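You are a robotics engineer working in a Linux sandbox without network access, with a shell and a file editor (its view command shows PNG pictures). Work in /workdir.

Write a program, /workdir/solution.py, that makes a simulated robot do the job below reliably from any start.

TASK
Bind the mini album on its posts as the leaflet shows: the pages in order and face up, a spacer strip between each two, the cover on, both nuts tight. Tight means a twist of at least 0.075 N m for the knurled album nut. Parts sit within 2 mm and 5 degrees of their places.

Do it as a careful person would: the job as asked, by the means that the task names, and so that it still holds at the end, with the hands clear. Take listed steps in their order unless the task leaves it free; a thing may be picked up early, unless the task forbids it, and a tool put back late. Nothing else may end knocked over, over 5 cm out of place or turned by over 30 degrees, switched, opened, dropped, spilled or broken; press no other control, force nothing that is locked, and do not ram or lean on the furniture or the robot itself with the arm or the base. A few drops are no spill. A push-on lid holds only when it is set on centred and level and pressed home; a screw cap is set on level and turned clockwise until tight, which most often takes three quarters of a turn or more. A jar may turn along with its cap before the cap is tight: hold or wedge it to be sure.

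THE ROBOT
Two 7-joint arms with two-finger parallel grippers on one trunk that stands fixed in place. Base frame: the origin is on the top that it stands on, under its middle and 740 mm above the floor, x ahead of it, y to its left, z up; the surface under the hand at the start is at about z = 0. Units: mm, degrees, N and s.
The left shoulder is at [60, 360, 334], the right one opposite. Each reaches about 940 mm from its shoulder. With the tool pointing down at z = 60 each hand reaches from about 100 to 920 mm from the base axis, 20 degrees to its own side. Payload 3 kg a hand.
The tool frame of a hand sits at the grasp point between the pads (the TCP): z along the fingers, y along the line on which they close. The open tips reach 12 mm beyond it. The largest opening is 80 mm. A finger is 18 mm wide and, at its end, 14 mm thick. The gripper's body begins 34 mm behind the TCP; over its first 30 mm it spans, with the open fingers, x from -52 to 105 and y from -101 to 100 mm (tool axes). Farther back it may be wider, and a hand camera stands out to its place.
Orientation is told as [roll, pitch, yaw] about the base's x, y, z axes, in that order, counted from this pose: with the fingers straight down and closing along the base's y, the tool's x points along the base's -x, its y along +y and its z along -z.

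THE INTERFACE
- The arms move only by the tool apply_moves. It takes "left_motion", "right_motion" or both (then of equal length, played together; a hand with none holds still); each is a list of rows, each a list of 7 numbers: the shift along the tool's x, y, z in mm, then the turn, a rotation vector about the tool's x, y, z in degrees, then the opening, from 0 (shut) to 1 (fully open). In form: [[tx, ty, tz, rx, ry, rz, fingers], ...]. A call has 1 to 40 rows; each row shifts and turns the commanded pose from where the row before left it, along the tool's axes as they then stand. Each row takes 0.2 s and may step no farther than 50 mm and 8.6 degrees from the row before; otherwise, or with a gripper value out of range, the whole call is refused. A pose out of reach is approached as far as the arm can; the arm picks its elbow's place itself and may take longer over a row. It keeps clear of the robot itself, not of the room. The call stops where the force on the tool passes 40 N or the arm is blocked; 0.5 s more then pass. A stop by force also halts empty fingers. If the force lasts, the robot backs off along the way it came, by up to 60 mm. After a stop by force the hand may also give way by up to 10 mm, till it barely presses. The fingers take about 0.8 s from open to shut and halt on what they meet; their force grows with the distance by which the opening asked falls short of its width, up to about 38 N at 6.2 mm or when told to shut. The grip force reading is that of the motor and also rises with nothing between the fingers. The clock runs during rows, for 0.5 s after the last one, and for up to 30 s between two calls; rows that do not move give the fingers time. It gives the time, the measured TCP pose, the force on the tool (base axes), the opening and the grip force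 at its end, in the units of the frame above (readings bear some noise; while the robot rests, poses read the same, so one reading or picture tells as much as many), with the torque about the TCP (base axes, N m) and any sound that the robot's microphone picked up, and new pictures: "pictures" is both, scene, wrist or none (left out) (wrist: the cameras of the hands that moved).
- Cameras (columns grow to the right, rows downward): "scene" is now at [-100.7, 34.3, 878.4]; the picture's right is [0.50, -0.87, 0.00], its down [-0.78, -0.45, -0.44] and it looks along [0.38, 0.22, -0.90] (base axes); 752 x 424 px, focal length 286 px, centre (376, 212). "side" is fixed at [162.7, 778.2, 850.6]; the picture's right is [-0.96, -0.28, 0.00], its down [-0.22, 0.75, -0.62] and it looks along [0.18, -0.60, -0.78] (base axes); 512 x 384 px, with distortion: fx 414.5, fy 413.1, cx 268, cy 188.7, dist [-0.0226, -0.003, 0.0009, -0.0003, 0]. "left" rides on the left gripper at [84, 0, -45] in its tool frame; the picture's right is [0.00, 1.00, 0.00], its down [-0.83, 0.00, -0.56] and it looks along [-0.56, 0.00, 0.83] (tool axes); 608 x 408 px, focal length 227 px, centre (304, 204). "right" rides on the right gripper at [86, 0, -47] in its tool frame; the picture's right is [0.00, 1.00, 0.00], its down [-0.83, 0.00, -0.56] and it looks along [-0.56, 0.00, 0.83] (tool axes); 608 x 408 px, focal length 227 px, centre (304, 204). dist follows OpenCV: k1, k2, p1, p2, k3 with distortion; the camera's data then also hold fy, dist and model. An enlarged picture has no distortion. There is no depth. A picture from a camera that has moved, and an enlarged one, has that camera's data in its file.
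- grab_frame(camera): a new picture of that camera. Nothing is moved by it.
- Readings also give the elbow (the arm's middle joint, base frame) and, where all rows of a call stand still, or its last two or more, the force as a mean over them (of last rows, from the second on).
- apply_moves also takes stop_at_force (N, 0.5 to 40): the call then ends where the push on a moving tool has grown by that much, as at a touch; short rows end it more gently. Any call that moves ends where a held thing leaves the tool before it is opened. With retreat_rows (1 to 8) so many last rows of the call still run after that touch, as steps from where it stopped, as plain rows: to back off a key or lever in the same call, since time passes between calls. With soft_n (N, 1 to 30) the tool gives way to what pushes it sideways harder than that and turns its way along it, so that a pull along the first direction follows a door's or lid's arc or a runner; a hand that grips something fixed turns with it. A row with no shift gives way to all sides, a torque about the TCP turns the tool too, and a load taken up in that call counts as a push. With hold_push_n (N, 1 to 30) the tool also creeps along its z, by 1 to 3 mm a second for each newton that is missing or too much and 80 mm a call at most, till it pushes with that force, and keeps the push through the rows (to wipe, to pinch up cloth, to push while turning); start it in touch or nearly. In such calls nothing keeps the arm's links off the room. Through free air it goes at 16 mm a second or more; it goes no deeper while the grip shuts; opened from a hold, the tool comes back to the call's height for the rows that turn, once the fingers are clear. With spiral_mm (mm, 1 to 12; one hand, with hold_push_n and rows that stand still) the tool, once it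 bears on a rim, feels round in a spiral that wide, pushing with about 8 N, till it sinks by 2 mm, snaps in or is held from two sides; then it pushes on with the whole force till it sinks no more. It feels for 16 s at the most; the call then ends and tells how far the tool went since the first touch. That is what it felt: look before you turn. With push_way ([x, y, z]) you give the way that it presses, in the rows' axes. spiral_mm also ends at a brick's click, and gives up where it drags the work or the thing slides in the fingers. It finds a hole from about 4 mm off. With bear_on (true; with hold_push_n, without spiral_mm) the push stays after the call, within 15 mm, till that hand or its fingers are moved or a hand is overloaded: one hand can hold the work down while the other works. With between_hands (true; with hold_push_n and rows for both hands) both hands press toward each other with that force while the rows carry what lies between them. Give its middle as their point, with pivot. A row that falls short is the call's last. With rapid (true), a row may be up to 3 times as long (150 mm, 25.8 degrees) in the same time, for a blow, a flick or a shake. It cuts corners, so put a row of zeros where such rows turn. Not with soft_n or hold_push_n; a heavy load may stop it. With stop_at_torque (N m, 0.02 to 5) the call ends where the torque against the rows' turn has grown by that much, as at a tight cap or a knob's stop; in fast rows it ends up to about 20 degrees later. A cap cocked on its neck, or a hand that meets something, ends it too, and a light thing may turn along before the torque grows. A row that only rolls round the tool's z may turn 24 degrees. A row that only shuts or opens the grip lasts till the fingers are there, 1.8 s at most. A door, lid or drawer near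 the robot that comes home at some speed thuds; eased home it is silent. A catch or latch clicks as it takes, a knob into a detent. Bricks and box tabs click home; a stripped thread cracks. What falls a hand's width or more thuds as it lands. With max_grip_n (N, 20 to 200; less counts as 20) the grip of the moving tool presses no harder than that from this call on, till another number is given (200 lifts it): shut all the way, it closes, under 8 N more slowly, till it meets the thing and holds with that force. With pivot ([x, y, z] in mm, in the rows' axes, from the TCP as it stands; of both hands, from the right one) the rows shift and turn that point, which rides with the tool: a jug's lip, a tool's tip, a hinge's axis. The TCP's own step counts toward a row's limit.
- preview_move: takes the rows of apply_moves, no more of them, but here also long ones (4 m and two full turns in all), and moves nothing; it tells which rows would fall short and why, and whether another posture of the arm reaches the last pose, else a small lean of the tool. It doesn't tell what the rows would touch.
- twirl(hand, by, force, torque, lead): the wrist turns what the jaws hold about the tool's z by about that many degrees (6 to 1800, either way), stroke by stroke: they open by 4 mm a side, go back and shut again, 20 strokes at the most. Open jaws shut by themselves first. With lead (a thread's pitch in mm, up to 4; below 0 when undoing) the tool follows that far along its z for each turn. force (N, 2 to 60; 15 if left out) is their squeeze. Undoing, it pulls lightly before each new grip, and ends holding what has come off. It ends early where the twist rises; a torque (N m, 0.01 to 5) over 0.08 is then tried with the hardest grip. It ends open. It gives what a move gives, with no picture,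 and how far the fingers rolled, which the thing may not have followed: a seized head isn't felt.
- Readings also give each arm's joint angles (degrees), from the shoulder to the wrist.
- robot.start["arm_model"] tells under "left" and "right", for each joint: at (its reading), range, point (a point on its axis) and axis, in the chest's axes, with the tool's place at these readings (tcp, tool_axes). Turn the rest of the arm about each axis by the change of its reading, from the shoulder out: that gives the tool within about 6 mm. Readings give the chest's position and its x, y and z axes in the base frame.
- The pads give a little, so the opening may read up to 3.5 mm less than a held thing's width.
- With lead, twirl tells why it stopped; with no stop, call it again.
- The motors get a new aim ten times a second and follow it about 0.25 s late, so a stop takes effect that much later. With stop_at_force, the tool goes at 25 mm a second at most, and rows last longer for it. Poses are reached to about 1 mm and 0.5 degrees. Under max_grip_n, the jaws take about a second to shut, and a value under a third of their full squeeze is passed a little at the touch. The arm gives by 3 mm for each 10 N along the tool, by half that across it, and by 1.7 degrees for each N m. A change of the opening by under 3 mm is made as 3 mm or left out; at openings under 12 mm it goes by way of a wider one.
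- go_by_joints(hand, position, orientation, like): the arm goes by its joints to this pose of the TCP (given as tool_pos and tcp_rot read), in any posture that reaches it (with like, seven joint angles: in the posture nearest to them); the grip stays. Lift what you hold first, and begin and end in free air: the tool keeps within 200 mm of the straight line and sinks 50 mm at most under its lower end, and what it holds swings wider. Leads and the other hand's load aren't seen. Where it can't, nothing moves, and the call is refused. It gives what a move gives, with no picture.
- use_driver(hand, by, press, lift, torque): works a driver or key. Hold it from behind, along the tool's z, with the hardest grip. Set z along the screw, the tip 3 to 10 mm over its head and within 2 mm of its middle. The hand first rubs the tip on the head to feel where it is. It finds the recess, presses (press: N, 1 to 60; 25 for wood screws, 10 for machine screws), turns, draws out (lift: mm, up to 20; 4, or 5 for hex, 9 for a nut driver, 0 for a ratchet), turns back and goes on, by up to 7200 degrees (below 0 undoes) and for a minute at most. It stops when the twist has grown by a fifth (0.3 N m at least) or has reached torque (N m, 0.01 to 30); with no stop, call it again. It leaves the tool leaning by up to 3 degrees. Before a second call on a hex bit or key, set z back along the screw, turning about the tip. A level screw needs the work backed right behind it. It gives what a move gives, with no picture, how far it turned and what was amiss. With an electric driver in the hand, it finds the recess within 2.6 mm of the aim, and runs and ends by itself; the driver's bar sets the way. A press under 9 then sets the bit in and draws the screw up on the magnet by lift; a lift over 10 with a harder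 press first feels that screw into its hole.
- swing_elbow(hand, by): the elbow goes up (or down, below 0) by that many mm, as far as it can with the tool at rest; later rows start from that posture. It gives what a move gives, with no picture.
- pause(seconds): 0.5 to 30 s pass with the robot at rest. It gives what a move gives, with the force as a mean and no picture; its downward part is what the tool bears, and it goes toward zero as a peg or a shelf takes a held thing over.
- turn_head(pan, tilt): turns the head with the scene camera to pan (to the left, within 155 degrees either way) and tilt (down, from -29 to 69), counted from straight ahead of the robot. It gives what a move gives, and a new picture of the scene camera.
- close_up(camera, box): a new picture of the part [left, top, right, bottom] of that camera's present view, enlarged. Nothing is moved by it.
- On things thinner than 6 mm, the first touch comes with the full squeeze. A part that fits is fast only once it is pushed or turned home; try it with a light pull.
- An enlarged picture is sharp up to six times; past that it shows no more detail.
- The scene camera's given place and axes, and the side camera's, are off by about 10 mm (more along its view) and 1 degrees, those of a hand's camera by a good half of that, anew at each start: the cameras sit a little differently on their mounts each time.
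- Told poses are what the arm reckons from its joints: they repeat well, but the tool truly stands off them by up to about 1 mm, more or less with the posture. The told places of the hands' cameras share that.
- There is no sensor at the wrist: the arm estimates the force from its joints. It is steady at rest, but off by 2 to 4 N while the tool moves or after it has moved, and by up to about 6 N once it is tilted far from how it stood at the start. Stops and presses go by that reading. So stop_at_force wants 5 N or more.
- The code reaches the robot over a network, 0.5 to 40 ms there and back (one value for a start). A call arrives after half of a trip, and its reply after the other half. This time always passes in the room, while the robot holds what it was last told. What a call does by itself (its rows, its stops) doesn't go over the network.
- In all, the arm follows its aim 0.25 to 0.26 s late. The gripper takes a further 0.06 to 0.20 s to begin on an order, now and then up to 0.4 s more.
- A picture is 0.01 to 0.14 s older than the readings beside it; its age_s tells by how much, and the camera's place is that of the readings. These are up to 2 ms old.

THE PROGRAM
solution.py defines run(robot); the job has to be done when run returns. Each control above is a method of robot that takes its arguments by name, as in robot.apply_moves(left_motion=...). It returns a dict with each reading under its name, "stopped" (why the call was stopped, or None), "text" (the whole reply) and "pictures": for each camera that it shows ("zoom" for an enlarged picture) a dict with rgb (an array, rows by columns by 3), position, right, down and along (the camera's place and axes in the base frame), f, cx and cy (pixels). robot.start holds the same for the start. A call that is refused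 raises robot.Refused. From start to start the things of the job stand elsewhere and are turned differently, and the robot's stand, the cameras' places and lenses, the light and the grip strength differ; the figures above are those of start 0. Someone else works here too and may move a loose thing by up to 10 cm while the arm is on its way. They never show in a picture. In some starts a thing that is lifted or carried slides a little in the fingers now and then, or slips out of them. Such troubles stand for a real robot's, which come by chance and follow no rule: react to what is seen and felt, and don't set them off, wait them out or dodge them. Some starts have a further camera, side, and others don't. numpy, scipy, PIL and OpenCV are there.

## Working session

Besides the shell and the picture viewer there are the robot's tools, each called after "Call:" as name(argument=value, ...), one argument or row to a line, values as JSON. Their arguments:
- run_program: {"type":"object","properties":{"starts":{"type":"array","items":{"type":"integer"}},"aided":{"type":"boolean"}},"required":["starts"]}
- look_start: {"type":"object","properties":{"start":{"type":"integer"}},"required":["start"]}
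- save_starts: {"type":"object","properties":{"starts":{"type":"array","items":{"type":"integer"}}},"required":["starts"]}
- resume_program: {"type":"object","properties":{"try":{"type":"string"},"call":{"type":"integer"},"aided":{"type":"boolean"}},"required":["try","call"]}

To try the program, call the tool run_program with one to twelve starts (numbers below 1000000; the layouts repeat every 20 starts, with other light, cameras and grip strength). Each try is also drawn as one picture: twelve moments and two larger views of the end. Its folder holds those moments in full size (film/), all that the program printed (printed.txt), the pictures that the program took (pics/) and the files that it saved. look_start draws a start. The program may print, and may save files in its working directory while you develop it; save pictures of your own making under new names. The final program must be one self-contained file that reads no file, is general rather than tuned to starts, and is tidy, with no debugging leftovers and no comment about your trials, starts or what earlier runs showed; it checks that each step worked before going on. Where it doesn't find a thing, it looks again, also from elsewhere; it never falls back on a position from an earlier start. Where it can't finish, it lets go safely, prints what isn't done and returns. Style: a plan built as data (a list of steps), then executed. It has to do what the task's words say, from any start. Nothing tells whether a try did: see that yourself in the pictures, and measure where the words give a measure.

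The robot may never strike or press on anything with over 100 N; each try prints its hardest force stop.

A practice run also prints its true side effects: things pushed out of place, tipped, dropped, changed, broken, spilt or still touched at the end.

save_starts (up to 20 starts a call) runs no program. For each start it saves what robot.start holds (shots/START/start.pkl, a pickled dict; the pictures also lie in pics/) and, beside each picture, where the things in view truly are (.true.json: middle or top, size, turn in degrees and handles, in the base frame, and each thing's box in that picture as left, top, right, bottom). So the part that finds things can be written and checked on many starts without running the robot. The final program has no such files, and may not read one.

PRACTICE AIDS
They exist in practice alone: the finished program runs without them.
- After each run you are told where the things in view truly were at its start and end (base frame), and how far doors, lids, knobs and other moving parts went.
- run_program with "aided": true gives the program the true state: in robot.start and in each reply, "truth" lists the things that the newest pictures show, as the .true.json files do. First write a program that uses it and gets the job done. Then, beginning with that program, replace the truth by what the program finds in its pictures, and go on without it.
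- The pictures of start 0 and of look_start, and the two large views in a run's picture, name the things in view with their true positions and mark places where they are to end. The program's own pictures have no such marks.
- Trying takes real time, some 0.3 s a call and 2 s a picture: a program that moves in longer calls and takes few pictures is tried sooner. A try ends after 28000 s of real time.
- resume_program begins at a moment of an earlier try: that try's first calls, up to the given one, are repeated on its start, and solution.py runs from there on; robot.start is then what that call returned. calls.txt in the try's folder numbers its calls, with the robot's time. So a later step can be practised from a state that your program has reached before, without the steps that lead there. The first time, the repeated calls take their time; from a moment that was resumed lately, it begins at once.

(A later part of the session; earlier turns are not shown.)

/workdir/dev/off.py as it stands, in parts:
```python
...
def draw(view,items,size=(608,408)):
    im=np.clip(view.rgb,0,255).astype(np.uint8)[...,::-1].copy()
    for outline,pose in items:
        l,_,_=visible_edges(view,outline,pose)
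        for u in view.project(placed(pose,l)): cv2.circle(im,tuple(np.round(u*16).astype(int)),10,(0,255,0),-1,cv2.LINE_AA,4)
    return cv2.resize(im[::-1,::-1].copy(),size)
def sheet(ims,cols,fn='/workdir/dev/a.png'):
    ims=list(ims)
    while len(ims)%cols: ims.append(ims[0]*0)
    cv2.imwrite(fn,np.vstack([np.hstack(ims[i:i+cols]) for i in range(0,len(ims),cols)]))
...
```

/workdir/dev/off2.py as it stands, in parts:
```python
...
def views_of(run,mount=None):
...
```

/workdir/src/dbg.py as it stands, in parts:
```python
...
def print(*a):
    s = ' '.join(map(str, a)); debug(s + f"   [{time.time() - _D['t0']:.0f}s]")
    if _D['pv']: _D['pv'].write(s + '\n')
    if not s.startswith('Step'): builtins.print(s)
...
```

Call:
run_program(
  starts=[120,121,122,123,125,126,127,128,137,139],
  aided=true,
)

```text
start 120: the program ran to its end; ended at 1056 s after 905 calls; force stops 0; side effects: none; picture: runs/022_start120/film.png
truly, at the start (base frame, mm): blue album page middle [340.0, -20.0, 18.0], turned -90.0 degrees; spacer strip middle [335.0, 465.0, 16.0], turned 0.0 degrees; pink album page middle [255.0, 360.0, 18.0], turned -90.0 degrees; spacer strip middle [335.0, -125.0, 16.0], turned 0.0 degrees; green album page middle [425.0, 360.0, 18.0], turned -90.0 degrees; spacer strip middle [335.0, 515.0, 16.0], turned 0.0 degrees; yellow album page middle [255.0, -20.0, 18.0], turned -90.0 degrees; spacer strip middle [335.0, -175.0, 16.0], turned 0.0 degrees; purple album page middle [340.0, 360.0, 16.0], turned -90.0 degrees; rose-print album cover middle [425.0, -20.0, 16.0], turned -90.0 degrees; knurled album nut middle [380.0, 210.0, 12.0], turned -90.0 degrees; knurled album nut middle [380.0, 130.0, 12.0], turned -90.0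 degrees; mini album leaflet middle [613.0, 295.0, 133.0], turned -89.0 degrees; grey craft board middle [350.0, 170.0, 7.0], turned -90.0 degrees; keepsake lid middle [590.0, -450.0, 19.0], turned -90.0 degrees; album back with posts middle [280.0, 170.0, 30.0], turned -90.0 degrees
truly, at the end (base frame, mm): blue album page middle [279.0, 171.0, 15.0], turned -90.0 degrees; spacer strip middle [297.0, 170.0, 23.0], turned 90.0 degrees; pink album page middle [279.0, 171.0, 22.0], turned -91.0 degrees; spacer strip middle [297.0, 170.0, 37.0], turned 90.0 degrees; green album page middle [278.0, 171.0, 29.0], turned -90.0 degrees; spacer strip middle [297.0, 170.0, 30.0], turned 90.0 degrees; yellow album page middle [279.0, 171.0, 36.0], turned -90.0 degrees; spacer strip middle [297.0, 171.0, 16.0], turned 89.0 degrees; purple album page middle [279.0, 171.0, 41.0], turned -91.0 degrees; rose-print album cover middle [279.0, 171.0, 45.0], turned -90.0 degrees; knurled album nut middle [297.0, 210.0, 57.0], turned 75.0 degrees; knurled album nut middle [297.0, 130.0, 57.0], turned -151.0 degrees; keepsake box middle [345.0, -450.0, 24.0], turned -90.0 degrees; napkin middle [549.0, 785.0, 25.0], its own corners [[579.0, 877.0, 2.0], [527.0, 819.0, 10.0], [568.0, 668.0, 0.0], [619.0, 694.0, 48.0]], 18% lying open; keepsake lid middle [590.0, -450.0, 19.0], turned -90.0 degrees
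The leaflet's order: blue, pink, green, yellow, purple
  INJECT drop spacer back 41 stack 10.0
  Trying again: the spacer slipped out of the fingers
  INJECT drop nut back 48 stack 35.0
  Trying again: the nut slipped out of the fingers
  Trying again: no grip fits the nut where it lies
  INJECT move nut 30 40 [327.9 211.4 47.3] h-0.4 t0.2
  Trying again: no grip fits the nut where it lies
  Trying again: no grip fits the nut where it lies
  INJECT drop nut back 54 stack 35.0
  Trying again: the nut slipped out of the fingers
  Trying again: no grip fits the nut where it lies
The album is bound.

start 121: the program ran to its end; ended at 1441 s after 1197 calls; force stops 0; side effects: none; picture: runs/022_start121/film.png
truly, at the start (base frame, mm): blue album page middle [340.0, -20.0, 18.0], turned -90.0 degrees; spacer strip middle [335.0, 465.0, 16.0], turned 0.0 degrees; pink album page middle [255.0, 360.0, 18.0], turned -90.0 degrees; spacer strip middle [335.0, -125.0, 16.0], turned 0.0 degrees; green album page middle [425.0, 360.0, 18.0], turned -90.0 degrees; spacer strip middle [335.0, 515.0, 16.0], turned 0.0 degrees; yellow album page middle [255.0, -20.0, 18.0], turned -90.0 degrees; spacer strip middle [335.0, -175.0, 16.0], turned 0.0 degrees; purple album page middle [340.0, 360.0, 16.0], turned -90.0 degrees; rose-print album cover middle [425.0, -20.0, 16.0], turned -90.0 degrees; knurled album nut middle [380.0, 210.0, 12.0], turned -90.0 degrees; knurled album nut middle [365.0, 141.0, 12.0], turned 16.0 degrees; mini album leaflet middle [608.0, 152.0, 133.0], turned -90.0 degrees; keepsake lid middle [590.0, -450.0, 19.0], turned -90.0 degrees; grey craft board middle [350.0, 170.0, 7.0], turned -90.0 degrees; album back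 with posts middle [280.0, 170.0, 30.0], turned -90.0 degrees
truly, at the end (base frame, mm): blue album page middle [280.0, 170.0, 15.0], turned -90.0 degrees; spacer strip middle [299.0, 171.0, 37.0], turned 90.0 degrees; pink album page middle [280.0, 170.0, 22.0], turned -90.0 degrees; spacer strip middle [298.0, 171.0, 16.0], turned 90.0 degrees; green album page middle [280.0, 171.0, 29.0], turned -90.0 degrees; spacer strip middle [298.0, 171.0, 30.0], turned 90.0 degrees; yellow album page middle [280.0, 171.0, 36.0], turned -90.0 degrees; spacer strip middle [298.0, 170.0, 23.0], turned 90.0 degrees; purple album page middle [280.0, 171.0, 41.0], turned -90.0 degrees; rose-print album cover middle [280.0, 171.0, 44.0], turned -90.0 degrees; knurled album nut middle [274.0, 171.0, 52.0], turned 135.0 degrees; knurled album nut middle [298.0, 130.0, 57.0], turned -164.0 degrees; keepsake box middle [345.0, -450.0, 24.0], turned -90.0 degrees; napkin middle [549.0, 785.0, 25.0], its own corners [[580.0, 877.0, 2.0], [527.0, 819.0, 10.0], [568.0, 668.0, 0.0], [619.0, 694.0, 48.0]], 18% lying open; keepsake lid middle [590.0, -450.0, 19.0], turned -90.0 degrees
The leaflet's order: blue, pink, green, yellow, purple
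  Trying again: the spacer slipped out of the fingers
  INJECT drop spacer back 56 stack 17.0
  Trying again: the spacer slipped out of the fingers
  INJECT drop nut back 32 stack 35.0
  Trying again: the nut slipped out of the fingers
  Trying again: no grip fits the nut where it lies
  Trying again: the nut has shifted in the fingers
  INJECT move nut -25 0 [273.9 170.3 69.5] h-0.2 t0.0
  Trying again: the nut is not where it was
  Trying again: no grip fits the nut where it lies
  Trying again: the nut is not where it was
  Trying again: the nut is not where it was
  Trying again: no grip fits the nut where it lies
  Trying again: the nut is not where it was
  Trying again: the nut is not where it was
  Trying again: no grip fits the nut where it lies
  Trying again: the nut is not where it was
  Trying again: no grip fits the nut where it lies
  Trying again: no grip fits the nut where it lies
  Trying again: the nut is not where it was
  Trying again: the nut is not where it was
  Trying again: no grip fits the nut where it lies
Stopped: it went wrong too often
Not done: screw the second nut tight; make sure the first nut is still tight; clear the hands

start 122: the program ran to its end; ended at 1149 s after 967 calls; force stops 0; side effects: none; picture: runs/022_start122/film.png
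truly, at the start (base frame, mm): blue album page middle [340.0, -20.0, 18.0], turned -90.0 degrees; spacer strip middle [335.0, 465.0, 16.0], turned 0.0 degrees; pink album page middle [255.0, 360.0, 18.0], turned -90.0 degrees; spacer strip middle [335.0, -125.0, 16.0], turned 0.0 degrees; green album page middle [425.0, 360.0, 18.0], turned -90.0 degrees; spacer strip middle [335.0, 515.0, 16.0], turned 0.0 degrees; yellow album page middle [255.0, -20.0, 18.0], turned -90.0 degrees; spacer strip middle [335.0, -175.0, 16.0], turned 0.0 degrees; purple album page middle [340.0, 360.0, 16.0], turned -90.0 degrees; rose-print album cover middle [425.0, -20.0, 16.0], turned -90.0 degrees; knurled album nut middle [396.0, 220.0, 12.0], turned 76.0 degrees; knurled album nut middle [380.0, 130.0, 12.0], turned -90.0 degrees; mini album leaflet middle [619.0, 200.0, 133.0], turned -91.0 degrees; grey craft board middle [350.0, 170.0, 7.0], turned -90.0 degrees; keepsake lid middle [590.0, -450.0, 19.0], turned -90.0 degrees; keepsake box middle [345.0, -450.0, 24.0], turned -90.0 degrees
truly, at the end (base frame, mm): blue album page middle [280.0, 172.0, 15.0], turned -90.0 degrees; spacer strip middle [298.0, 171.0, 30.0], turned 90.0 degrees; pink album page middle [280.0, 172.0, 22.0], turned -90.0 degrees; spacer strip middle [298.0, 171.0, 37.0], turned 90.0 degrees; green album page middle [280.0, 172.0, 29.0], turned -90.0 degrees; spacer strip middle [298.0, 171.0, 23.0], turned 90.0 degrees; yellow album page middle [280.0, 171.0, 36.0], turned -90.0 degrees; spacer strip middle [298.0, 172.0, 16.0], turned 90.0 degrees; purple album page middle [280.0, 171.0, 41.0], turned -90.0 degrees; rose-print album cover middle [280.0, 171.0, 44.0], turned -90.0 degrees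; knurled album nut middle [298.0, 211.0, 57.0], turned 75.0 degrees; knurled album nut middle [298.0, 131.0, 57.0], turned -164.0 degrees; keepsake box middle [345.0, -450.0, 24.0], turned -90.0 degrees; napkin middle [549.0, 785.0, 25.0], its own corners [[580.0, 877.0, 2.0], [527.0, 819.0, 10.0], [568.0, 668.0, 0.0], [619.0, 694.0, 48.0]], 18% lying open; keepsake lid middle [590.0, -450.0, 19.0], turned -90.0 degrees
The leaflet's order: blue, pink, green, yellow, purple
  INJECT drop purple back 25 stack 28.0
  Trying again: the purple slipped out of the fingers
  INJECT drop nut back 37 stack 35.0
  Trying again: the nut slipped out of the fingers
  Trying again: no grip fits the nut where it lies
  INJECT move nut -58 0 [239.6 170.6 46.3] h-0.0 t0.1
  Trying again: the nut is not where it was
  Trying again: no grip fits the nut where it lies
  INJECT drop nut back 43 stack 35.0
  Trying again: the nut slipped out of the fingers
  Trying again: no grip fits the nut where it lies
  Trying again: no grip fits the nut where it lies
The album is bound.

start 123: the program ran to its end; ended at 840 s after 842 calls; force stops 0; side effects: none; picture: runs/022_start123/film.png
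truly, at the start (base frame, mm): blue album page middle [340.0, -20.0, 18.0], turned -90.0 degrees; spacer strip middle [335.0, 465.0, 16.0], turned 0.0 degrees; pink album page middle [255.0, 360.0, 18.0], turned -90.0 degrees; spacer strip middle [335.0, -125.0, 16.0], turned 0.0 degrees; green album page middle [425.0, 360.0, 18.0], turned -90.0 degrees; spacer strip middle [335.0, 515.0, 16.0], turned 0.0 degrees; yellow album page middle [255.0, -20.0, 18.0], turned -90.0 degrees; spacer strip middle [335.0, -175.0, 16.0], turned 0.0 degrees; purple album page middle [340.0, 360.0, 16.0], turned -90.0 degrees; rose-print album cover middle [425.0, -20.0, 16.0], turned -90.0 degrees; knurled album nut middle [369.0, 220.0, 12.0], turned -79.0 degrees; knurled album nut middle [380.0, 130.0, 12.0], turned -90.0 degrees; mini album leaflet middle [609.0, 228.0, 133.0], turned -90.0 degrees; grey craft board middle [350.0, 170.0, 7.0], turned -90.0 degrees; album back with posts middle [280.0, 170.0, 30.0], turned -90.0 degrees; keepsake lid middle [590.0, -450.0, 19.0], turned -90.0 degrees
truly, at the end (base frame, mm): blue album page middle [280.0, 171.0, 15.0], turned -90.0 degrees; spacer strip middle [299.0, 170.0, 23.0], turned 90.0 degrees; pink album page middle [280.0, 170.0, 22.0], turned -90.0 degrees; spacer strip middle [298.0, 171.0, 16.0], turned 90.0 degrees; green album page middle [280.0, 170.0, 29.0], turned -90.0 degrees; spacer strip middle [299.0, 171.0, 30.0], turned 90.0 degrees; yellow album page middle [281.0, 171.0, 36.0], turned -90.0 degrees; spacer strip middle [283.0, 157.0, 41.0], turned 90.0 degrees; purple album page middle [340.0, 360.0, 16.0], turned -90.0 degrees; rose-print album cover middle [425.0, -20.0, 16.0], turned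 -90.0 degrees; knurled album nut middle [369.0, 220.0, 12.0], turned -79.0 degrees; knurled album nut middle [380.0, 130.0, 12.0], turned -90.0 degrees; keepsake box middle [345.0, -450.0, 24.0], turned -90.0 degrees; napkin middle [549.0, 785.0, 25.0], its own corners [[579.0, 877.0, 2.0], [527.0, 819.0, 10.0], [568.0, 668.0, 0.0], [619.0, 694.0, 48.0]], 18% lying open; keepsake lid middle [590.0, -450.0, 19.0], turned -90.0 degrees
The leaflet's order: blue, pink, green, yellow, purple
  Trying again: the pink slipped out of the fingers
  Trying again: the yellow slipped out of the fingers
  Trying again: the spacer slipped out of the fingers
Stopped: no loose spacer was found
Not done: put on spacer 4; put on page 5; put on the cover; screw the first nut tight; screw the second nut tight; make sure the first nut is still tight; clear the hands

start 125: the program ran to its end; ended at 1449 s after 1235 calls; force stops 0; side effects: none; picture: runs/022_start125/film.png
truly, at the start (base frame, mm): blue album page middle [340.0, -20.0, 18.0], turned -90.0 degrees; spacer strip middle [335.0, 465.0, 16.0], turned 0.0 degrees; pink album page middle [255.0, 360.0, 18.0], turned -90.0 degrees; spacer strip middle [335.0, -125.0, 16.0], turned 0.0 degrees; green album page middle [425.0, 360.0, 18.0], turned -90.0 degrees; spacer strip middle [335.0, 515.0, 16.0], turned 0.0 degrees; yellow album page middle [255.0, -20.0, 18.0], turned -90.0 degrees; spacer strip middle [335.0, -175.0, 16.0], turned 0.0 degrees; purple album page middle [340.0, 360.0, 16.0], turned -90.0 degrees; rose-print album cover middle [425.0, -20.0, 16.0], turned -90.0 degrees; knurled album nut middle [380.0, 210.0, 12.0], turned -90.0 degrees; knurled album nut middle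 [377.0, 111.0, 12.0], turned 14.0 degrees; mini album leaflet middle [618.0, 133.0, 133.0], turned -91.0 degrees; keepsake lid middle [590.0, -450.0, 19.0], turned -90.0 degrees; grey craft board middle [350.0, 170.0, 7.0], turned -90.0 degrees; album back with posts middle [280.0, 170.0, 30.0], turned -90.0 degrees
truly, at the end (base frame, mm): blue album page middle [281.0, 170.0, 15.0], turned -90.0 degrees; spacer strip middle [300.0, 170.0, 23.0], turned 90.0 degrees; pink album page middle [281.0, 170.0, 22.0], turned -90.0 degrees; spacer strip middle [299.0, 170.0, 16.0], turned 90.0 degrees; green album page middle [281.0, 170.0, 29.0], turned -90.0 degrees; spacer strip middle [299.0, 170.0, 30.0], turned 90.0 degrees; yellow album page middle [281.0, 170.0, 36.0], turned -90.0 degrees; spacer strip middle [299.0, 170.0, 37.0], turned 90.0 degrees; purple album page middle [281.0, 170.0, 41.0], turned -90.0 degrees; rose-print album cover middle [281.0, 170.0, 44.0], turned -90.0 degrees; knurled album nut middle [274.0, 169.0, 52.0], turned 135.0 degrees; knurled album nut middle [299.0, 130.0, 57.0], turned -47.0 degrees; keepsake box middle [345.0, -450.0, 24.0], turned -90.0 degrees; napkin middle [549.0, 785.0, 25.0], its own corners [[580.0, 877.0, 2.0], [527.0, 819.0, 10.0], [568.0, 668.0, 0.0], [619.0, 694.0, 48.0]], 18% lying open; keepsake lid middle [590.0, -450.0, 19.0], turned -90.0 degrees
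The leaflet's order: blue, pink, green, yellow, purple
  Trying again: the spacer slipped out of the fingers
  Trying again: the fingers did not get hold of the spacer
  Trying again: the fingers did not get hold of the spacer
  INJECT drop nut back 48 stack 35.0
  Trying again: the nut slipped out of the fingers
  Trying again: no grip fits the nut where it lies
  Trying again: the nut slipped out of the fingers
  INJECT move nut -25 0 [274.5 169.8 70.6] h-0.4 t0.4
  Trying again: the nut is not where it was
  Trying again: the nut is not where it was
  Trying again: the nut is not where it was
  Trying again: no grip fits the nut where it lies
  Trying again: the nut is not where it was
  Trying again: the nut is not where it was
  Trying again: the nut is not where it was
  Trying again: the nut is not where it was
  Trying again: the nut is not where it was
  Trying again: the nut is not where it was
  Trying again: the nut is not where it was
  Trying again: the nut is not where it was
  Trying again: the nut is not where it was
  Trying again: the nut is not where it was
Stopped: it went wrong too often
Not done: screw the second nut tight; make sure the first nut is still tight; clear the hands

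start 126: the program ran to its end; ended at 1134 s after 975 calls; force stops 1, the hardest at 40 N; side effects: none; picture: runs/022_start126/film.png
truly, at the start (base frame, mm): blue album page middle [290.0, 80.0, 18.0], turned -90.0 degrees; spacer strip middle [285.0, 565.0, 16.0], turned 0.0 degrees; pink album page middle [205.0, 460.0, 18.0], turned -90.0 degrees; spacer strip middle [285.0, -25.0, 16.0], turned 0.0 degrees; green album page middle [375.0, 460.0, 18.0], turned -90.0 degrees; spacer strip middle [285.0, 615.0, 16.0], turned 0.0 degrees; yellow album page middle [205.0, 80.0, 18.0], turned -90.0 degrees; spacer strip middle [285.0, -75.0, 16.0], turned 0.0 degrees; purple album page middle [290.0, 460.0, 16.0], turned -90.0 degrees; rose-print album cover middle [375.0, 80.0, 16.0], turned -90.0 degrees; knurled album nut middle [330.0, 310.0, 12.0], turned -90.0 degrees; knurled album nut middle [330.0, 230.0, 12.0], turned -90.0 degrees; mini album leaflet middle [564.0, 252.0, 133.0], turned -92.0 degrees; grey craft board middle [300.0, 270.0, 7.0], turned -90.0 degrees; album back with posts middle [230.0, 270.0, 30.0], turned -90.0 degrees; keepsake lid middle [540.0, -350.0, 19.0], turned -90.0 degrees
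truly, at the end (base frame, mm): blue album page middle [230.0, 270.0, 15.0], turned -90.0 degrees; spacer strip middle [249.0, 271.0, 30.0], turned 90.0 degrees; pink album page middle [230.0, 270.0, 22.0], turned -90.0 degrees; spacer strip middle [249.0, 270.0, 16.0], turned 90.0 degrees; green album page middle [230.0, 270.0, 29.0], turned -90.0 degrees; spacer strip middle [249.0, 270.0, 37.0], turned 90.0 degrees; yellow album page middle [230.0, 270.0, 36.0], turned -90.0 degrees; spacer strip middle [249.0, 271.0, 23.0], turned 90.0 degrees; purple album page middle [230.0, 270.0, 41.0], turned -90.0 degrees; rose-print album cover middle [230.0, 270.0, 44.0], turned -90.0 degrees; knurled album nut middle [249.0, 231.0, 57.0], turned 153.0 degrees; knurled album nut middle [248.0, 311.0, 57.0], turned -96.0 degrees; keepsake box middle [295.0, -350.0, 24.0], turned -90.0 degrees; napkin middle [499.0, 885.0, 25.0], its own corners [[529.0, 977.0, 2.0], [477.0, 919.0, 10.0], [518.0, 768.0, 0.0], [569.0, 794.0, 48.0]], 18% lying open
The leaflet's order: blue, pink, green, yellow, purple
  INJECT drop nut back 45 stack 35.0
  Trying again: the nut slipped out of the fingers
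  Trying again: no grip fits the nut where it lies
  INJECT move nut -58 0 [330.1 230.2 46.5] h135.2 t0.1
  INJECT drop nut back 49 stack 35.0
  Trying again: the nut slipped out of the fingers
  Trying again: no grip fits the nut where it lies
  Trying again: no grip fits the nut where it lies
The album is bound.

start 127: the program ran to its end; ended at 1031 s after 939 calls; force stops 0; side effects: none; picture: runs/022_start127/film.png
truly, at the start (base frame, mm): blue album page middle [340.0, -20.0, 18.0], turned -90.0 degrees; spacer strip middle [335.0, 465.0, 16.0], turned 0.0 degrees; pink album page middle [255.0, 360.0, 18.0], turned -90.0 degrees; spacer strip middle [335.0, -125.0, 16.0], turned 0.0 degrees; green album page middle [425.0, 360.0, 18.0], turned -90.0 degrees; spacer strip middle [335.0, 515.0, 16.0], turned 0.0 degrees; yellow album page middle [255.0, -20.0, 18.0], turned -90.0 degrees; spacer strip middle [335.0, -175.0, 16.0], turned 0.0 degrees; purple album page middle [340.0, 360.0, 16.0], turned -90.0 degrees; rose-print album cover middle [425.0, -20.0, 16.0], turned -90.0 degrees; knurled album nut middle [380.0, 210.0, 12.0], turned -90.0 degrees; knurled album nut middle [379.0, 140.0, 12.0], turned -105.0 degrees; mini album leaflet middle [613.0, 170.0, 133.0], turned -90.0 degrees; keepsake lid middle [590.0, -450.0, 19.0], turned -90.0 degrees; grey craft board middle [350.0, 170.0, 7.0], turned -90.0 degrees; keepsake box middle [345.0, -450.0, 24.0], turned -90.0 degrees
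truly, at the end (base frame, mm): blue album page middle [280.0, 171.0, 15.0], turned -90.0 degrees; spacer strip middle [298.0, 171.0, 37.0], turned 89.0 degrees; pink album page middle [280.0, 171.0, 22.0], turned -91.0 degrees; spacer strip middle [299.0, 171.0, 16.0], turned 89.0 degrees; green album page middle [280.0, 171.0, 29.0], turned -91.0 degrees; spacer strip middle [298.0, 170.0, 23.0], turned 89.0 degrees; yellow album page middle [280.0, 171.0, 36.0], turned -91.0 degrees; spacer strip middle [299.0, 170.0, 30.0], turned 89.0 degrees; purple album page middle [280.0, 171.0, 41.0], turned -90.0 degrees; rose-print album cover middle [280.0, 171.0, 44.0], turned -90.0 degrees; knurled album nut middle [299.0, 211.0, 57.0], turned 45.0 degrees; knurled album nut middle [299.0, 131.0, 57.0], turned 135.0 degrees; keepsake box middle [345.0, -450.0, 24.0], turned -90.0 degrees; napkin middle [549.0, 785.0, 25.0], its own corners [[579.0, 877.0, 2.0], [527.0, 819.0, 10.0], [568.0, 668.0, 0.0], [619.0, 694.0, 48.0]], 18% lying open; keepsake lid middle [590.0, -450.0, 19.0], turned -90.0 degrees
The leaflet's order: blue, pink, green, yellow, purple
  INJECT drop green back 45 stack 14.0
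  Trying again: the green slipped out of the fingers
  INJECT drop spacer back 26 stack 24.0
  Trying again: the spacer slipped out of the fingers
  INJECT drop nut back 31 stack 35.0
  Trying again: the nut slipped out of the fingers
  INJECT move nut -5 88 [295.1 259.4 46.6] h89.9 t0.2
  INJECT drop nut back 55 stack 35.0
  Trying again: the nut slipped out of the fingers
The album is bound.

start 128: the program ran to its end; ended at 1048 s after 1107 calls; force stops 0; side effects: album back tipped; picture: runs/022_start128/film.png
truly, at the start (base frame, mm): blue album page middle [340.0, 80.0, 18.0], turned -90.0 degrees; spacer strip middle [335.0, 565.0, 16.0], turned 0.0 degrees; pink album page middle [255.0, 460.0, 18.0], turned -90.0 degrees; spacer strip middle [335.0, -25.0, 16.0], turned 0.0 degrees; green album page middle [425.0, 460.0, 18.0], turned -90.0 degrees; spacer strip middle [335.0, 615.0, 16.0], turned 0.0 degrees; yellow album page middle [255.0, 80.0, 18.0], turned -90.0 degrees; spacer strip middle [335.0, -75.0, 16.0], turned 0.0 degrees; purple album page middle [340.0, 460.0, 16.0], turned -90.0 degrees; rose-print album cover middle [425.0, 80.0, 16.0], turned -90.0 degrees; knurled album nut middle [367.0, 316.0, 12.0], turned -117.0 degrees; knurled album nut middle [380.0, 230.0, 12.0], turned -90.0 degrees; mini album leaflet middle [612.0, 253.0, 133.0], turned -90.0 degrees; grey craft board middle [350.0, 270.0, 7.0], turned -90.0 degrees; album back with posts middle [280.0, 270.0, 30.0], turned -90.0 degrees; keepsake lid middle [590.0, -350.0, 19.0], turned -90.0 degrees
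truly, at the end (base frame, mm): blue album page middle [351.0, 233.0, 34.0], turned -93.0 degrees; spacer strip middle [354.0, 233.0, 16.0], turned 87.0 degrees; pink album page middle [358.0, 232.0, 33.0], turned -93.0 degrees; spacer strip middle [353.0, -52.0, 16.0], turned 0.0 degrees; green album page middle [366.0, 232.0, 32.0], turned -93.0 degrees; spacer strip middle [362.0, 232.0, 15.0], turned 87.0 degrees; yellow album page middle [230.0, 224.0, 10.0], turned -95.0 degrees; spacer strip middle [347.0, 233.0, 17.0], turned 87.0 degrees; purple album page middle [353.0, 431.0, 16.0], turned -89.0 degrees; rose-print album cover middle [443.0, 52.0, 16.0], turned -89.0 degrees; knurled album nut middle [383.0, 286.0, 12.0], turned -116.0 degrees; knurled album nut middle [397.0, 201.0, 12.0], turned -89.0 degrees; keepsake box middle [345.0, -350.0, 24.0], turned -90.0 degrees; napkin middle [549.0, 885.0, 25.0], its own corners [[579.0, 977.0, 2.0], [527.0, 919.0, 10.0], [568.0, 768.0, 0.0], [619.0, 794.0, 48.0]], 18% lying open
The leaflet's order: blue, pink, green, yellow, purple
  INJECT drop yellow back 29 stack 21.0
  Trying again: the yellow slipped out of the fingers
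  Trying again: no grip fits the yellow where it lies
  Trying again: the fingers did not get hold of the yellow
  Trying again: the fingers did not get hold of the yellow
  Trying again: the fingers did not get hold of the yellow
  Trying again: the fingers did not get hold of the yellow
  Trying again: the fingers did not get hold of the yellow
  Trying again: the fingers did not get hold of the yellow
  Trying again: the fingers did not get hold of the yellow
  Trying again: the fingers did not get hold of the yellow
  Trying again: the fingers did not get hold of the yellow
  Trying again: the fingers did not get hold of the yellow
  Trying again: the fingers did not get hold of the yellow
  Trying again: the fingers did not get hold of the yellow
Stopped: it went wrong too often
Not done: put on page 4; put on spacer 4; put on page 5; put on the cover; screw the first nut tight; screw the second nut tight; make sure the first nut is still tight; clear the hands

start 137: the program ran to its end; ended at 1109 s after 1031 calls; force stops 0; side effects: none; picture: runs/022_start137/film.png
truly, at the start (base frame, mm): blue album page middle [290.0, 30.0, 18.0], turned -90.0 degrees; spacer strip middle [285.0, 515.0, 16.0], turned 0.0 degrees; pink album page middle [205.0, 410.0, 18.0], turned -90.0 degrees; spacer strip middle [285.0, -75.0, 16.0], turned 0.0 degrees; green album page middle [375.0, 410.0, 18.0], turned -90.0 degrees; spacer strip middle [285.0, 565.0, 16.0], turned 0.0 degrees; yellow album page middle [205.0, 30.0, 18.0], turned -90.0 degrees; spacer strip middle [285.0, -125.0, 16.0], turned 0.0 degrees; purple album page middle [290.0, 410.0, 16.0], turned -90.0 degrees; rose-print album cover middle [375.0, 30.0, 16.0],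 turned -90.0 degrees; knurled album nut middle [330.0, 260.0, 12.0], turned -90.0 degrees; knurled album nut middle [312.0, 198.0, 12.0], turned -24.0 degrees; mini album leaflet middle [570.0, 230.0, 133.0], turned -89.0 degrees; keepsake lid middle [540.0, -400.0, 19.0], turned -90.0 degrees; grey craft board middle [300.0, 220.0, 7.0], turned -90.0 degrees; keepsake box middle [295.0, -400.0, 24.0], turned -90.0 degrees
truly, at the end (base frame, mm): blue album page middle [230.0, 221.0, 15.0], turned -90.0 degrees; spacer strip middle [249.0, 221.0, 30.0], turned 90.0 degrees; pink album page middle [230.0, 221.0, 22.0], turned -90.0 degrees; spacer strip middle [249.0, 221.0, 37.0], turned 90.0 degrees; green album page middle [230.0, 221.0, 29.0], turned -90.0 degrees; spacer strip middle [249.0, 221.0, 23.0], turned 90.0 degrees; yellow album page middle [230.0, 221.0, 36.0], turned -90.0 degrees; spacer strip middle [249.0, 221.0, 16.0], turned 90.0 degrees; purple album page middle [231.0, 221.0, 41.0], turned -90.0 degrees; rose-print album cover middle [231.0, 221.0, 44.0], turned -90.0 degrees; knurled album nut middle [249.0, 261.0, 57.0], turned -86.0 degrees; knurled album nut middle [249.0, 181.0, 57.0], turned -70.0 degrees; keepsake box middle [295.0, -400.0, 24.0], turned -90.0 degrees; napkin middle [499.0, 835.0, 25.0], its own corners [[530.0, 927.0, 2.0], [477.0, 869.0, 10.0], [518.0, 718.0, 0.0], [569.0, 744.0, 48.0]], 18% lying open; keepsake lid middle [540.0, -400.0, 19.0], turned -90.0 degrees
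The leaflet's order: blue, pink, green, yellow, purple
  Trying again: the green slipped out of the fingers
  INJECT drop cover back 40 stack 31.0
  Trying again: the cover slipped out of the fingers
  INJECT drop nut back 29 stack 35.0
  Trying again: the nut slipped out of the fingers
  Trying again: the nut slipped out of the fingers
  INJECT drop nut back 37 stack 35.0
  Trying again: the nut slipped out of the fingers
  Trying again: no grip fits the nut where it lies
The album is bound.

start 139: the program ran to its end; ended at 900 s after 747 calls; force stops 0; side effects: none; picture: runs/022_start139/film.png
truly, at the start (base frame, mm): blue album page middle [290.0, -120.0, 18.0], turned -90.0 degrees; spacer strip middle [285.0, 365.0, 16.0], turned 0.0 degrees; pink album page middle [205.0, 260.0, 18.0], turned -90.0 degrees; spacer strip middle [285.0, -225.0, 16.0], turned 0.0 degrees; green album page middle [375.0, 260.0, 18.0], turned -90.0 degrees; spacer strip middle [285.0, 415.0, 16.0], turned 0.0 degrees; yellow album page middle [205.0, -120.0, 18.0], turned -90.0 degrees; spacer strip middle [285.0, -275.0, 16.0], turned 0.0 degrees; purple album page middle [290.0, 260.0, 16.0], turned -90.0 degrees; rose-print album cover middle [375.0, -120.0, 16.0], turned -90.0 degrees; knurled album nut middle [330.0, 110.0, 12.0], turned -90.0 degrees; knurled album nut middle [330.0, 30.0, 12.0], turned -90.0 degrees; mini album leaflet middle [563.0, 53.0, 133.0], turned -90.0 degrees; keepsake lid middle [540.0, -550.0, 19.0], turned -90.0 degrees; grey craft board middle [300.0, 70.0, 7.0], turned -90.0 degrees; keepsake box middle [295.0, -550.0, 24.0], turned -90.0 degrees
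truly, at the end (base frame, mm): blue album page middle [231.0, 70.0, 15.0], turned -90.0 degrees; spacer strip middle [249.0, 70.0, 30.0], turned 90.0 degrees; pink album page middle [231.0, 70.0, 22.0], turned -90.0 degrees; spacer strip middle [249.0, 70.0, 23.0], turned 90.0 degrees; green album page middle [231.0, 69.0, 29.0], turned -90.0 degrees; spacer strip middle [249.0, 70.0, 16.0], turned 90.0 degrees; yellow album page middle [231.0, 70.0, 36.0], turned -90.0 degrees; spacer strip middle [240.0, 70.0, 47.0], turned 90.0 degrees; purple album page middle [290.0, 260.0, 16.0], turned -90.0 degrees; rose-print album cover middle [375.0, -120.0, 16.0], turned -90.0 degrees; knurled album nut middle [330.0, 110.0, 12.0], turned -90.0 degrees; knurled album nut middle [330.0, 30.0, 12.0], turned -90.0 degrees; keepsake box middle [295.0, -550.0, 24.0], turned -90.0 degrees; napkin middle [499.0, 685.0, 25.0], its own corners [[529.0, 777.0, 2.0], [477.0, 719.0, 10.0], [518.0, 568.0, 0.0], [569.0, 594.0, 48.0]], 18% lying open; keepsake lid middle [540.0, -550.0, 19.0], turned -90.0 degrees
The leaflet's order: blue, pink, green, yellow, purple
  INJECT drop spacer back 5 stack 24.0
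  Trying again: the spacer slipped out of the fingers
  Trying again: the spacer is not where it was
Stopped: no loose spacer was found
Not done: put on spacer 4; put on page 5; put on the cover; screw the first nut tight; screw the second nut tight; make sure the first nut is still tight; clear the hands
```

```bash
cd /workdir; dev/lg 022_start128 "INJECT drop yellow" 26 | grep -v "by joints" | cut -c1-165; cat > dev/t128.py <<'E'
exec(open('/workdir/dev/t121b.py').read().split("if __name__")[0])
def after(run,pat,k,which=-1):
    log=open(f'runs/{run}/log.txt').read(); i=[m.start() for m in re.finditer(pat,log)][which]
    return [int(x) for x in re.findall(r'    view (\d+)',log[i:])][:k]
ims=[]
V=views_of('022_start128'); ns=after('022_start128','INJECT drop yellow',12)
for n in ns: print(n,[(t['centre'],t['tilt']) for t in V[n].truth if ('back' in t['name'] or 'board' in t['name']) and 'centre' in t])
for i in (0,3,4): ims.append(draw(V[ns[i]],[],(500,336),tag=f'128 {ns[i]}'))
for run,idx in (('022_start123',(0,)),('022_start139',(0,3))):
    V=views_of(run); ns=after(run,'LOST spacer',8)
    for i in idx: ims.append(draw(V[ns[i]],[],(500,336),tag=f'{run[-3:]} {ns[i]}'))
sheet(ims,3)
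E
python3 dev/t128.py; for r in 123 139; do tac runs/022_start$r/log.txt | awk '{print} /LOST/{exit}' | tac | grep -v "    view\|drawn\|by joints" | cut -c1-150 | head -6; done
```

```text
  INJECT drop yellow back 29 stack 21.0   [906s]
  LOST yellow at [266.2 255.2 66.2] h0.1 t0.3 t 619.0
  fell to [231.1 254.8 20.7] h0.3 t27.0  TRUE [231.0, 255.0, 22.0] y-89.0 t27 z[6.0, 37.0]
  top yellow s 0.60 off [-0.49 -0.13 -2.61] tilt 4.4  TRUE [231.0, 255.0, 22.0] y-89.0 t27 z[6.0, 37.0]
  Trying again: the yellow slipped out of the fingers   [928s]
    stopped right [228.5 256.2 38.5] h-179.9 t0.3 w 0.0: force row 15
  pull yellow from [231.1 254.8 20.7] h0.3 t27.0 hand [228.5 256.2 38.5] h-179.9 t0.3 right
  pulled hand [200.9 256.0 25.7] h-179.9 t0.1 F [3.1, -0.5, 3.2]
    short right [200.7 254.9 41.3] h-179.9 t0.3 of [200.9 256.0 95.4] h-179.9 t0.1 ', tilt: [23.3, 61.1]'
  Trying again: no grip fits the yellow where it lies   [974s]
    short right [200.7 255.2 41.6] h-179.9 t0.3 of [200.7 254.9 175.4] h-179.9 t0.3 ', tilt: [23.3, 61.1]'
  seen yellow: [228.0 227.0 9.8] h-4.9 t0.1
  choice ('left', False, (-10, -28, 90)) [-43.7, -28.4, 0.0, 152.0, -0.1, 56.5, 1.2]
  look yellow [228.4 225.6 9.1] h-4.8 t0.0  TRUE [230.0, 224.0, 10.0] y-95.0 t0 z[6.0, 13.0]
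  choice ('left', False, (-10, -28, 90)) [-9.4, -73.2, 100.9, 173.4, 88.2, 70.9, 86.2]
  close yellow [228.4 225.6 8.9] h-4.8 t0.2 s 1.00  TRUE [230.0, 224.0, 10.0] y-95.0 t0 z[6.0, 13.0]
    stopped left [226.4 198.5 24.0] h85.4 t10.0 w 67.9: force row 4
  grip overlap -3.2 width 67.9 hand [226.4 198.5 24.0] h85.4 t10.0
  Trying again: the fingers did not get hold of the yellow   [1048s]
90 [([280.0, 271.0, 30.0], 0), ([350.0, 270.0, 7.0], 0)]
91 [([280.0, 271.0, 30.0], 0), ([350.0, 270.0, 7.0], 0)]
92 [([350.0, 270.0, 7.0], 0), ([280.0, 271.0, 30.0], 0)]
93 [([361.0, 232.0, 33.0], 101), ([368.0, 237.0, 7.0], 0)]
94 [([361.0, 232.0, 33.0], 101), ([368.0, 237.0, 7.0], 0)]
95 [([361.0, 232.0, 33.0], 101), ([368.0, 237.0, 7.0], 0)]
96 [([361.0, 232.0, 33.0], 101), ([368.0, 237.0, 7.0], 0)]
97 [([361.0, 232.0, 33.0], 101), ([368.0, 237.0, 7.0], 0)]
98 [([361.0, 232.0, 33.0], 101), ([368.0, 237.0, 7.0], 0)]
99 [([361.0, 232.0, 33.0], 101), ([368.0, 237.0, 7.0], 0)]
100 [([361.0, 232.0, 33.0], 101), ([368.0, 237.0, 7.0], 0)]
101 [([361.0, 232.0, 33.0], 101), ([368.0, 237.0, 7.0], 0)]
  LOST spacer at [294.7 171.5 65.6] h-0.2 t0.4 t 694.2
  fell to ?  TRUE [283.0, 157.0, 41.0] y90.0 t6 z[34.0, 48.0]
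  top spacer s 0.72 off [ 0.36  0.23 -3.56] tilt 3.5  TRUE [299.0, 171.0, 30.0] y90.0 t0 z[28.0, 32.0]
  Trying again: the spacer slipped out of the fingers   [1054s]
  seen spacer: 
  seen spacer: 
  LOST spacer at [243.9 68.6 67.0] h0.1 t0.2 t 616.1
  fell to ?  TRUE [240.0, 70.0, 47.0] y90.0 t46 z[38.0, 56.0]
  top spacer s 0.62 off [ 0.96  0.01 -2.57] tilt 8.0  TRUE [249.0, 70.0, 30.0] y90.0 t0 z[28.0, 32.0]
  Trying again: the spacer slipped out of the fingers   [968s]
  seen spacer: 
  seen spacer: 
```

View /workdir/dev/a.png

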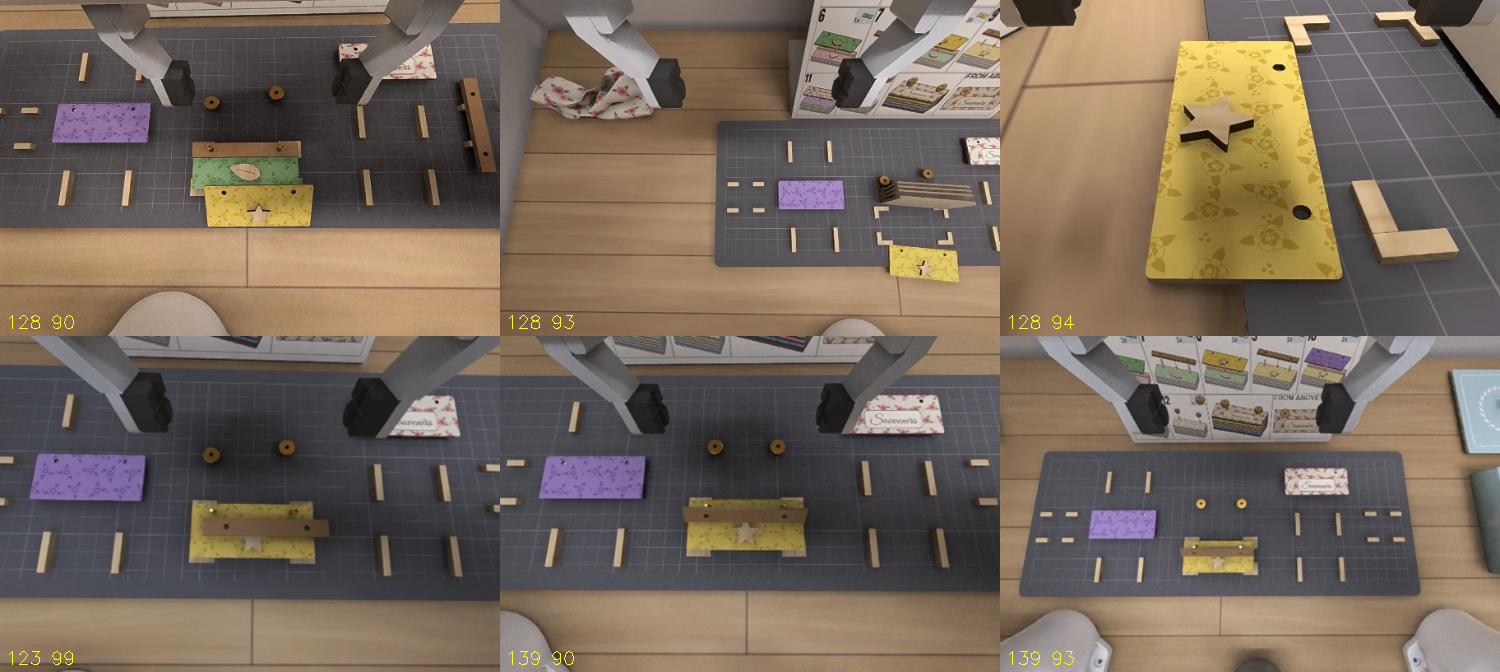

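```bash
cd /workdir && ls && wc -l src/*.py && cat build.sh && ls runs | tail -30
```

```text
build.sh
dev
pics
runs
shots
solution.py
src
src_017
src_018
src_019
src_020
src_021
start0
  116 src/dbg.py
  526 src/p1_vision.py
  236 src/p2_arm.py
  931 src/p3_job.py
 1809 total
#!/bin/bash
cd /workdir
if [ "$1" = final ]; then cat src/p1_vision.py src/p2_arm.py src/p3_job.py | grep -v '#D$' > solution.py
else cat src/p1_vision.py src/p2_arm.py src/p3_job.py src/dbg.py > solution.py; fi
python3 -c "import solution" && wc -l solution.py
020_start120
020_start121
020_start122
020_start123
020_start125
020_start126
020_start127
020_start128
020_start137
020_start139
021_start120
021_start121
021_start122
021_start123
021_start125
021_start126
021_start127
021_start128
021_start137
021_start139
022_start120
022_start121
022_start122
022_start123
022_start125
022_start126
022_start127
022_start128
022_start137
022_start139
```

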